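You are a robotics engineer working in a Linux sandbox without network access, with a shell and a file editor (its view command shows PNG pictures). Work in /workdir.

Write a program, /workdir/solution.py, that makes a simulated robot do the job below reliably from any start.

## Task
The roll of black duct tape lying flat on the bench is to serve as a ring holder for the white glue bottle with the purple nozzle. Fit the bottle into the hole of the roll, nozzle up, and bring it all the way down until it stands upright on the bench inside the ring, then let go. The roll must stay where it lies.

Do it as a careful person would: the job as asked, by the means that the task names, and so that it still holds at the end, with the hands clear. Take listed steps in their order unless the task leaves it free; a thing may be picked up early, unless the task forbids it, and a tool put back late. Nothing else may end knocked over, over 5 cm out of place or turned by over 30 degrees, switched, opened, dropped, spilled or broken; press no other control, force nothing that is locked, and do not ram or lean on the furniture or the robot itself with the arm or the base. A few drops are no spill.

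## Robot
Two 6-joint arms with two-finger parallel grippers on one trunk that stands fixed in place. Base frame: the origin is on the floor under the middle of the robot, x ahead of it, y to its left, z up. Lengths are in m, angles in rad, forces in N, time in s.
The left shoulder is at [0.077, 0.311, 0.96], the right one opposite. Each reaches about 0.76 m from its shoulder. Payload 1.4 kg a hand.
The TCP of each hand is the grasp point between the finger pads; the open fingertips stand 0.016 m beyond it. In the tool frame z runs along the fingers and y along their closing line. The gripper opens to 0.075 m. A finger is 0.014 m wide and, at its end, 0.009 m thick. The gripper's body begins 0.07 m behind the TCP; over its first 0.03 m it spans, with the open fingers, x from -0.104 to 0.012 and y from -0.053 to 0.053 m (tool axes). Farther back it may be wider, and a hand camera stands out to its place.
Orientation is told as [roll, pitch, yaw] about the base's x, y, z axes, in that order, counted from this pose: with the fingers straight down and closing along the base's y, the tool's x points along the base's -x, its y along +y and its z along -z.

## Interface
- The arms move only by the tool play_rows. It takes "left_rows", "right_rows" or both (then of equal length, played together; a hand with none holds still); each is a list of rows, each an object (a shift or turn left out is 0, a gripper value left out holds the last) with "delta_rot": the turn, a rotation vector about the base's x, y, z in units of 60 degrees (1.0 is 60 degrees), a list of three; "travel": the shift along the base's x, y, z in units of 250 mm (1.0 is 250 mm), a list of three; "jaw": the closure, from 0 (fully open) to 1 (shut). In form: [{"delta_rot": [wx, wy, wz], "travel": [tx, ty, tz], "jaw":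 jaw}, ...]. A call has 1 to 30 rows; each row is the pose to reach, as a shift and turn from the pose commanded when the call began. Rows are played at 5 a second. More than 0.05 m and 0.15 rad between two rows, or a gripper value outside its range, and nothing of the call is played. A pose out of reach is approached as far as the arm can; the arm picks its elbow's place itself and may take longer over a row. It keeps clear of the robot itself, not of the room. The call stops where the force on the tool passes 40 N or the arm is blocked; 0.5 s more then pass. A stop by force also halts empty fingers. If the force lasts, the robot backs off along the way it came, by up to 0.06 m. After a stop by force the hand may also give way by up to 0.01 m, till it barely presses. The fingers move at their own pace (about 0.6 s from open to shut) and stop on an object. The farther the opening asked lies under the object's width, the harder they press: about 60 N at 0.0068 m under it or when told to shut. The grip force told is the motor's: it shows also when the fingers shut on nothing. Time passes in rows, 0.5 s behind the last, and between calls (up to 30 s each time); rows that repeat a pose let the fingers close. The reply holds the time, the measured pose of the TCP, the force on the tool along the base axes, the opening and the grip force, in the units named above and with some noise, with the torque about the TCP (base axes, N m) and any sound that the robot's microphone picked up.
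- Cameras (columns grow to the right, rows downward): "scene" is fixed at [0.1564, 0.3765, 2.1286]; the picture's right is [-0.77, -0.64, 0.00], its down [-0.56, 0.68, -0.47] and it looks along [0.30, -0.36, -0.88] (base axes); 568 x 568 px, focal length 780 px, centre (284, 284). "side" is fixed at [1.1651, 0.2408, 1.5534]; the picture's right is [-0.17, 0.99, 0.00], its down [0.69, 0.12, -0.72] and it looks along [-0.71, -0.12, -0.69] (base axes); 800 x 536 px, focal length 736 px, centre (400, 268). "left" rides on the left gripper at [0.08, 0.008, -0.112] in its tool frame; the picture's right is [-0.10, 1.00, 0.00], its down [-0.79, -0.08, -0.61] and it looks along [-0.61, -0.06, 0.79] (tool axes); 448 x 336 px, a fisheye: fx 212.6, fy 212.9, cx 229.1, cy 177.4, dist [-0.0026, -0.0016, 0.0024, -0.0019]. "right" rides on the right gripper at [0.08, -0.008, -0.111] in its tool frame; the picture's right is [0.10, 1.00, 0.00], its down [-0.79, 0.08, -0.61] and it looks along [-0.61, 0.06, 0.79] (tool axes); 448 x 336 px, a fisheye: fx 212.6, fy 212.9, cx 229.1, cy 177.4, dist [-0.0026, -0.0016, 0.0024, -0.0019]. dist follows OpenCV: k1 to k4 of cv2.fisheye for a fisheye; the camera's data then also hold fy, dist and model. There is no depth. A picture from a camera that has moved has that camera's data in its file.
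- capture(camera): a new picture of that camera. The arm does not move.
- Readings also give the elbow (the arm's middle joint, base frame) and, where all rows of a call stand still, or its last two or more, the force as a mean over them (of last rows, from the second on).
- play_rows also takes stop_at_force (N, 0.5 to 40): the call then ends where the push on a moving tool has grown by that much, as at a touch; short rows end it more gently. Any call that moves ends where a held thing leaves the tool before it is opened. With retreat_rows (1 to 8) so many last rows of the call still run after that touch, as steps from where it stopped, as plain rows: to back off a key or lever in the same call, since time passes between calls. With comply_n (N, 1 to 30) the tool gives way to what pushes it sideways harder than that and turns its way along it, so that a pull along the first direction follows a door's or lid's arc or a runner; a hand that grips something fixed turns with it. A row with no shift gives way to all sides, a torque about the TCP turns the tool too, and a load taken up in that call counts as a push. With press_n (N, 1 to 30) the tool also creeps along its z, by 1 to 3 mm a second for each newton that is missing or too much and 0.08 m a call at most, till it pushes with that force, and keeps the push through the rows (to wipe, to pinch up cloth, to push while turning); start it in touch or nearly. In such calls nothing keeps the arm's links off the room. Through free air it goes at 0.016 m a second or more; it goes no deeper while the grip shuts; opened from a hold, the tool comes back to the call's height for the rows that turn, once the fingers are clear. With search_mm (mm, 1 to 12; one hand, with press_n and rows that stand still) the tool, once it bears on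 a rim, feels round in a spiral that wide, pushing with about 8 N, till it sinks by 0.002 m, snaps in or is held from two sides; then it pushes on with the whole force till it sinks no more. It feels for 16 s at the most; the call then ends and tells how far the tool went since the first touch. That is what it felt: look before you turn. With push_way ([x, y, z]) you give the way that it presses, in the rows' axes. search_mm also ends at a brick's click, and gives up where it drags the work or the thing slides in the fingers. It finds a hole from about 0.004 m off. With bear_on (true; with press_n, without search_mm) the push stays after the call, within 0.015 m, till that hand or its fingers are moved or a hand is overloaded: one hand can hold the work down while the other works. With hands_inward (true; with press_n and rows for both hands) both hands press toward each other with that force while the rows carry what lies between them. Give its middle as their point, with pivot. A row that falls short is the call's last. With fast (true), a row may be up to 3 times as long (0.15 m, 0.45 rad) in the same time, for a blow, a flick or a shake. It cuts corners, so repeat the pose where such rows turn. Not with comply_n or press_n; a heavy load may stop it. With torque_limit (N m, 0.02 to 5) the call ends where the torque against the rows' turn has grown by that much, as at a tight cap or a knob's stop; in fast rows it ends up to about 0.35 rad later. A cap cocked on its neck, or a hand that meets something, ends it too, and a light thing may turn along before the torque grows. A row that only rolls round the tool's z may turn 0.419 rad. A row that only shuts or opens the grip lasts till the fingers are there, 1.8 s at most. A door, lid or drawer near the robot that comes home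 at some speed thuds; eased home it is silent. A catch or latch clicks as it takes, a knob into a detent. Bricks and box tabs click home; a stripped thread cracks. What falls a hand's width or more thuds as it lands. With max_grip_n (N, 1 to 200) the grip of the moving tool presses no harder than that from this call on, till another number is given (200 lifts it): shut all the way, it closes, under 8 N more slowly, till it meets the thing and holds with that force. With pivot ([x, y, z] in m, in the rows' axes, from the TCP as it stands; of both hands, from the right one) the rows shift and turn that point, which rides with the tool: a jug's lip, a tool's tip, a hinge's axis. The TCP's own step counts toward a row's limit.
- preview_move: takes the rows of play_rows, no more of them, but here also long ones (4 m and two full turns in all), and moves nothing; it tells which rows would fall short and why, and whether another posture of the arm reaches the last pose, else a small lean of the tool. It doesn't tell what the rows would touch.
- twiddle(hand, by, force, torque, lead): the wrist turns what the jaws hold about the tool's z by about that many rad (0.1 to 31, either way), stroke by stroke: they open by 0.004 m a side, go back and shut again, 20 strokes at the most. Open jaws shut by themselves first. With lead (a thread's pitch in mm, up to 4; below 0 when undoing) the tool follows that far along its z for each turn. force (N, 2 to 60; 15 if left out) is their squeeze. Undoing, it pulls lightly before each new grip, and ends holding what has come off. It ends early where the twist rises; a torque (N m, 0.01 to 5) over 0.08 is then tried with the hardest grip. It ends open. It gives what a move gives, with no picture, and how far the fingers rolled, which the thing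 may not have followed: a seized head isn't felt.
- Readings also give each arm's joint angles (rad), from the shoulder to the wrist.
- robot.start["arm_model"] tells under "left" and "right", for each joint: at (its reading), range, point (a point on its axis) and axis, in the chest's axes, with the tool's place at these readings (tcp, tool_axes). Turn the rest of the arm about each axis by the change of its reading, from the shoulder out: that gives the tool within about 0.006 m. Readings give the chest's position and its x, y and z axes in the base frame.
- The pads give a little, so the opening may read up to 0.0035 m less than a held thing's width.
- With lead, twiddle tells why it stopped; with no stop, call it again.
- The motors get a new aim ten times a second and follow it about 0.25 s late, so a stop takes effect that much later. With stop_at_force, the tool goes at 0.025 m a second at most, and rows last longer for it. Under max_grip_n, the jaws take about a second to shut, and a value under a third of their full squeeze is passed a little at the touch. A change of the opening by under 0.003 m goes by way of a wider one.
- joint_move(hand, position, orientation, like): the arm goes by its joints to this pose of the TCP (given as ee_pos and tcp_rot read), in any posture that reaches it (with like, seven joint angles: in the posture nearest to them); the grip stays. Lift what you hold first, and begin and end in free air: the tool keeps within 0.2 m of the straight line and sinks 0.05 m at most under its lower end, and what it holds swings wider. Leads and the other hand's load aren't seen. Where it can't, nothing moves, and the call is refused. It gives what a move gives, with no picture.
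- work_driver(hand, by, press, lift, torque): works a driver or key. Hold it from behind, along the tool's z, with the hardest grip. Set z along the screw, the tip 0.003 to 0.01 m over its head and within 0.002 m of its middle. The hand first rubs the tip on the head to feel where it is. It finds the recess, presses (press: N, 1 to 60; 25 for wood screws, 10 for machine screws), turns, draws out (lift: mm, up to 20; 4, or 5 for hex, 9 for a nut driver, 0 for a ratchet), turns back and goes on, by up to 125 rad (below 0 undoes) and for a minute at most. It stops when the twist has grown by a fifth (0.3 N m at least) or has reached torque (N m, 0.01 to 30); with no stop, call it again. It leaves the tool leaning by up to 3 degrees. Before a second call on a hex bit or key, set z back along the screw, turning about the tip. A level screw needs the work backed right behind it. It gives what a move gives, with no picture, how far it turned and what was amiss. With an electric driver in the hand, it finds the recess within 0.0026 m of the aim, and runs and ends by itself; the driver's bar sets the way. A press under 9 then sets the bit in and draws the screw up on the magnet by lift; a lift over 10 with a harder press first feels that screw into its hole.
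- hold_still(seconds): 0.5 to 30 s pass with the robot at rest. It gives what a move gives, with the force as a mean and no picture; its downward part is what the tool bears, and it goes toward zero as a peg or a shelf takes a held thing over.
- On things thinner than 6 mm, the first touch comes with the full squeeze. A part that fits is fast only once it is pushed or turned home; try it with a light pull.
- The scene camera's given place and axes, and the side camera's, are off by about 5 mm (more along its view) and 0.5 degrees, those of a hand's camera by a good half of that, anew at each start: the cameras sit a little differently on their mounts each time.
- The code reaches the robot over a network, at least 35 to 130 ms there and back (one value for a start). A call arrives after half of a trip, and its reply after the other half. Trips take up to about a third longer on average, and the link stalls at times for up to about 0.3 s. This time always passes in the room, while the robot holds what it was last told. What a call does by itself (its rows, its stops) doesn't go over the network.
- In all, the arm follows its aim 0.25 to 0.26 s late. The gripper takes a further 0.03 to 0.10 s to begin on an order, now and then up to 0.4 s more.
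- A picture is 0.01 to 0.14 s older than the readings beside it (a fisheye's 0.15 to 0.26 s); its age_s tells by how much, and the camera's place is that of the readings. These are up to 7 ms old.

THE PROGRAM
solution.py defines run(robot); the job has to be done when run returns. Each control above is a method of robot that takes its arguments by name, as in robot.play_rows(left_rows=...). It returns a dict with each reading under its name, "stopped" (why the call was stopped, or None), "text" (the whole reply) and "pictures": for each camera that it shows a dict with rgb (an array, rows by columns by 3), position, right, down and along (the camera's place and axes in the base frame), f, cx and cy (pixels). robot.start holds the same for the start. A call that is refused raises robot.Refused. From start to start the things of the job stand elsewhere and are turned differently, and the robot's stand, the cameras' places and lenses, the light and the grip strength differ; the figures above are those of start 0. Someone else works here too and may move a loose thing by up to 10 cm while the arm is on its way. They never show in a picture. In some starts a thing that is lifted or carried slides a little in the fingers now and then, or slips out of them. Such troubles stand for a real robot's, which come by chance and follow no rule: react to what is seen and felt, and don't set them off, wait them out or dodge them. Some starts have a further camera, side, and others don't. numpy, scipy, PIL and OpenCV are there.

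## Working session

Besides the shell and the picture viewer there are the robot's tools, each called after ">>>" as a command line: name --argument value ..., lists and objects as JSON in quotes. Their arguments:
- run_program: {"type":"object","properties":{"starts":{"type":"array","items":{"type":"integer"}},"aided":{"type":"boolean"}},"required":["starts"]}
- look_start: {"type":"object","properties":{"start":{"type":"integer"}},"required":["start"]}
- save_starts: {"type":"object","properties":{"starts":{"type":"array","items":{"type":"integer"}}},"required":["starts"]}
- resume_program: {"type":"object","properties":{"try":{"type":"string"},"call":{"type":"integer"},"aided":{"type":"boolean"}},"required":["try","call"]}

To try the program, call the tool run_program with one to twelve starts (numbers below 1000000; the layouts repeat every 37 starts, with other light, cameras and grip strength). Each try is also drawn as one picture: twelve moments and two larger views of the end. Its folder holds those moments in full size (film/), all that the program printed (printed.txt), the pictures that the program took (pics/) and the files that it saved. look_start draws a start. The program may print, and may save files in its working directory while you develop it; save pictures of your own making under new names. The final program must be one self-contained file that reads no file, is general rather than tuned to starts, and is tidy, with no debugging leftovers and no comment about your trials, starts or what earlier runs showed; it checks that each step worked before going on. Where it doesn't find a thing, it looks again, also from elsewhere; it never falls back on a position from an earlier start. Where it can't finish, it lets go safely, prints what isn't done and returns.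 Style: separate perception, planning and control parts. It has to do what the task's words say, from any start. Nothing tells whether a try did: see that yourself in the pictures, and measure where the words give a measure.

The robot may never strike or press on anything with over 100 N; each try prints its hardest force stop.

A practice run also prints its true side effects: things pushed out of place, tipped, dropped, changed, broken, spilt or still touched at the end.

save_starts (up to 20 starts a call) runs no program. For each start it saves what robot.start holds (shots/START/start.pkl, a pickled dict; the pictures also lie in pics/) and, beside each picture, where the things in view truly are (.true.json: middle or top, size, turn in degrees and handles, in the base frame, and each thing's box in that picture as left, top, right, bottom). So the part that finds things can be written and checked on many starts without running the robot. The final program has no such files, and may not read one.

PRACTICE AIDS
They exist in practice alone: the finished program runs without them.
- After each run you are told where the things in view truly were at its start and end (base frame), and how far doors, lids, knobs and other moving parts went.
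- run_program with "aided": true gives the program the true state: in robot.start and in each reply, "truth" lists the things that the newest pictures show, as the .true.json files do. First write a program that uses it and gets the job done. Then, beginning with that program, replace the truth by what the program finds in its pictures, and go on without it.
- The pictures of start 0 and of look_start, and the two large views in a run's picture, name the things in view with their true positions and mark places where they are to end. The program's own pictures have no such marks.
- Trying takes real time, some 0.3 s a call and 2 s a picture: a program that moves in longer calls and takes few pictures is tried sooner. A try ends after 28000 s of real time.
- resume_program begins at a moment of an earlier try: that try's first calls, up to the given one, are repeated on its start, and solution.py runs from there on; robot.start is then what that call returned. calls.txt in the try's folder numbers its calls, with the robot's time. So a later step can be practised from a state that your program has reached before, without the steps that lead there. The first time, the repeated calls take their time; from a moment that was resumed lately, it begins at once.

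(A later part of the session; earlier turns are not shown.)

View /workdir/runs/040_start2102/film.png

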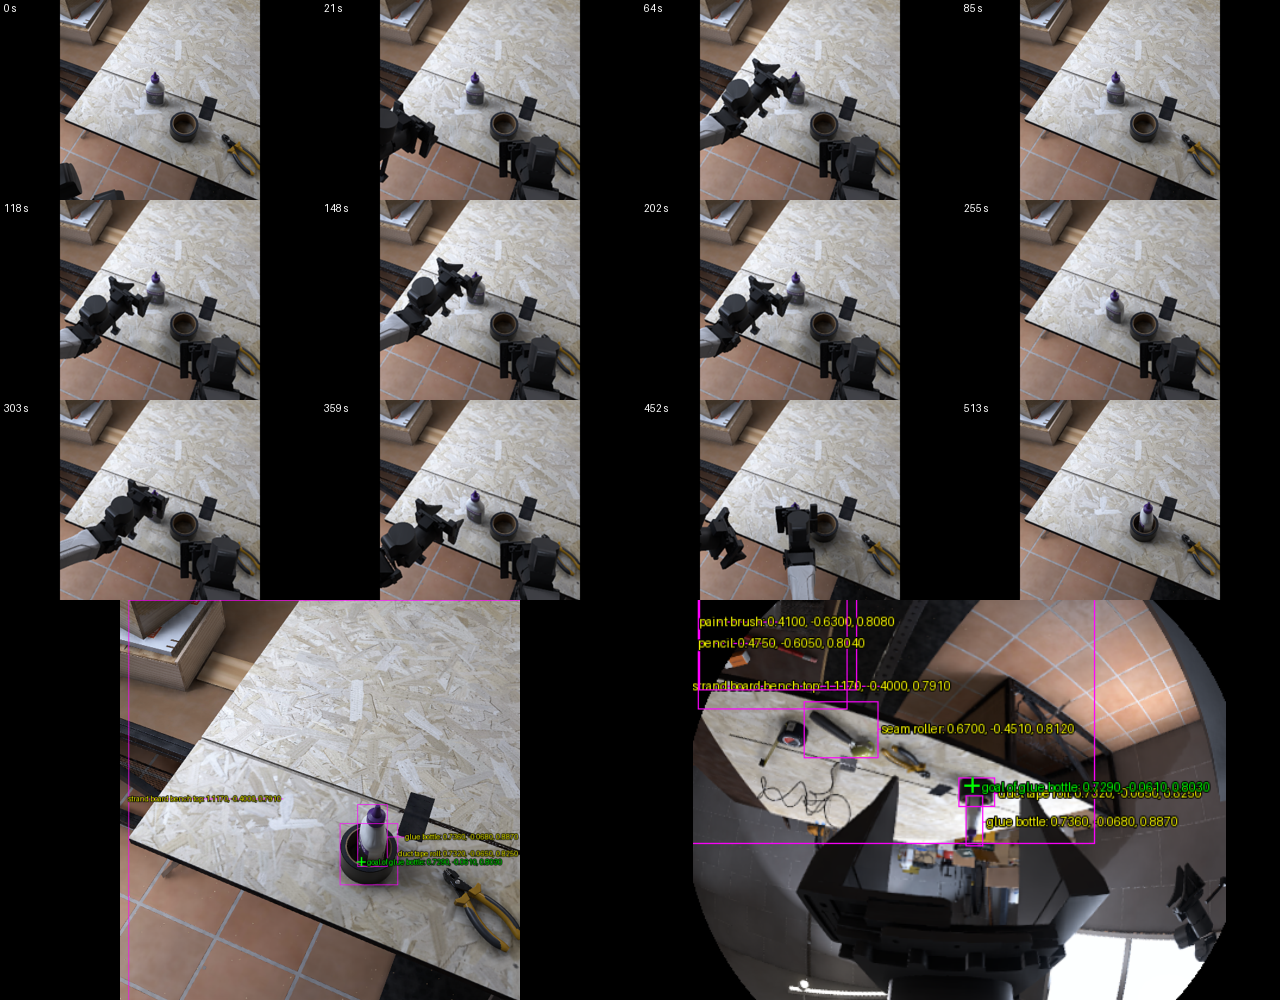

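```bash
cd /workdir; md5sum solution.py runs/040_start2102/solution.py runs/037_start2000/solution.py; grep -c . runs/0{37,38,39,40}_*/printed.txt | awk -F: '$2>1'; cat runs/0{37,38,39,40}_*/printed.txt | sort | uniq -c; ls runs/040_start2102/pics | grep png | tail -40 | tr '\n' ' '
```

```text
67df887e76c9a5fa2310974dbf3458ec  solution.py
67df887e76c9a5fa2310974dbf3458ec  runs/040_start2102/solution.py
67df887e76c9a5fa2310974dbf3458ec  runs/037_start2000/solution.py
runs/037_start2004/printed.txt:2
runs/038_start2020/printed.txt:3
runs/038_start2022/printed.txt:4
runs/039_start2028/printed.txt:2
runs/040_start2043/printed.txt:2
runs/040_start2059/printed.txt:2
runs/040_start2065/printed.txt:2
runs/040_start2069/printed.txt:3
runs/040_start2102/printed.txt:5
     48 Done: the bottle stands upright on the bench inside the roll.
      6 Setback: the grip closed from 0.029 m to 0.000 m
      1 Setback: the grip closed from 0.029 m to 0.007 m
      1 Setback: the grip closed from 0.029 m to 0.008 m
      1 Setback: the grip closed from 0.029 m to 0.009 m
      1 Setback: the grip closed from 0.029 m to 0.010 m
      1 Setback: the grip closed from 0.029 m to 0.012 m
      1 Setback: the grip closed from 0.041 m to 0.008 m
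      2 Setback: the grip closed from 0.041 m to 0.029 m
      1 Setback: the grip closed from 0.042 m to 0.036 m
      1 Setback: the grip closed from 0.043 m to 0.029 m
148_scene.png 149_left.png 150_right.png 152_left.png 153_right.png 156_left.png 157_right.png 162_left.png 163_right.png 173_left.png 174_right.png 177_left.png 178_right.png 182_left.png 183_right.png 187_scene.png 188_left.png 189_right.png 191_left.png 192_right.png 195_left.png 196_right.png 201_left.png 202_right.png 205_left.png 206_right.png 208_left.png 209_right.png 211_left.png 212_right.png 214_left.png 215_right.png 217_left.png 218_right.png 221_left.png 222_right.png 225_left.png 226_right.png 230_left.png 231_right.png 
```

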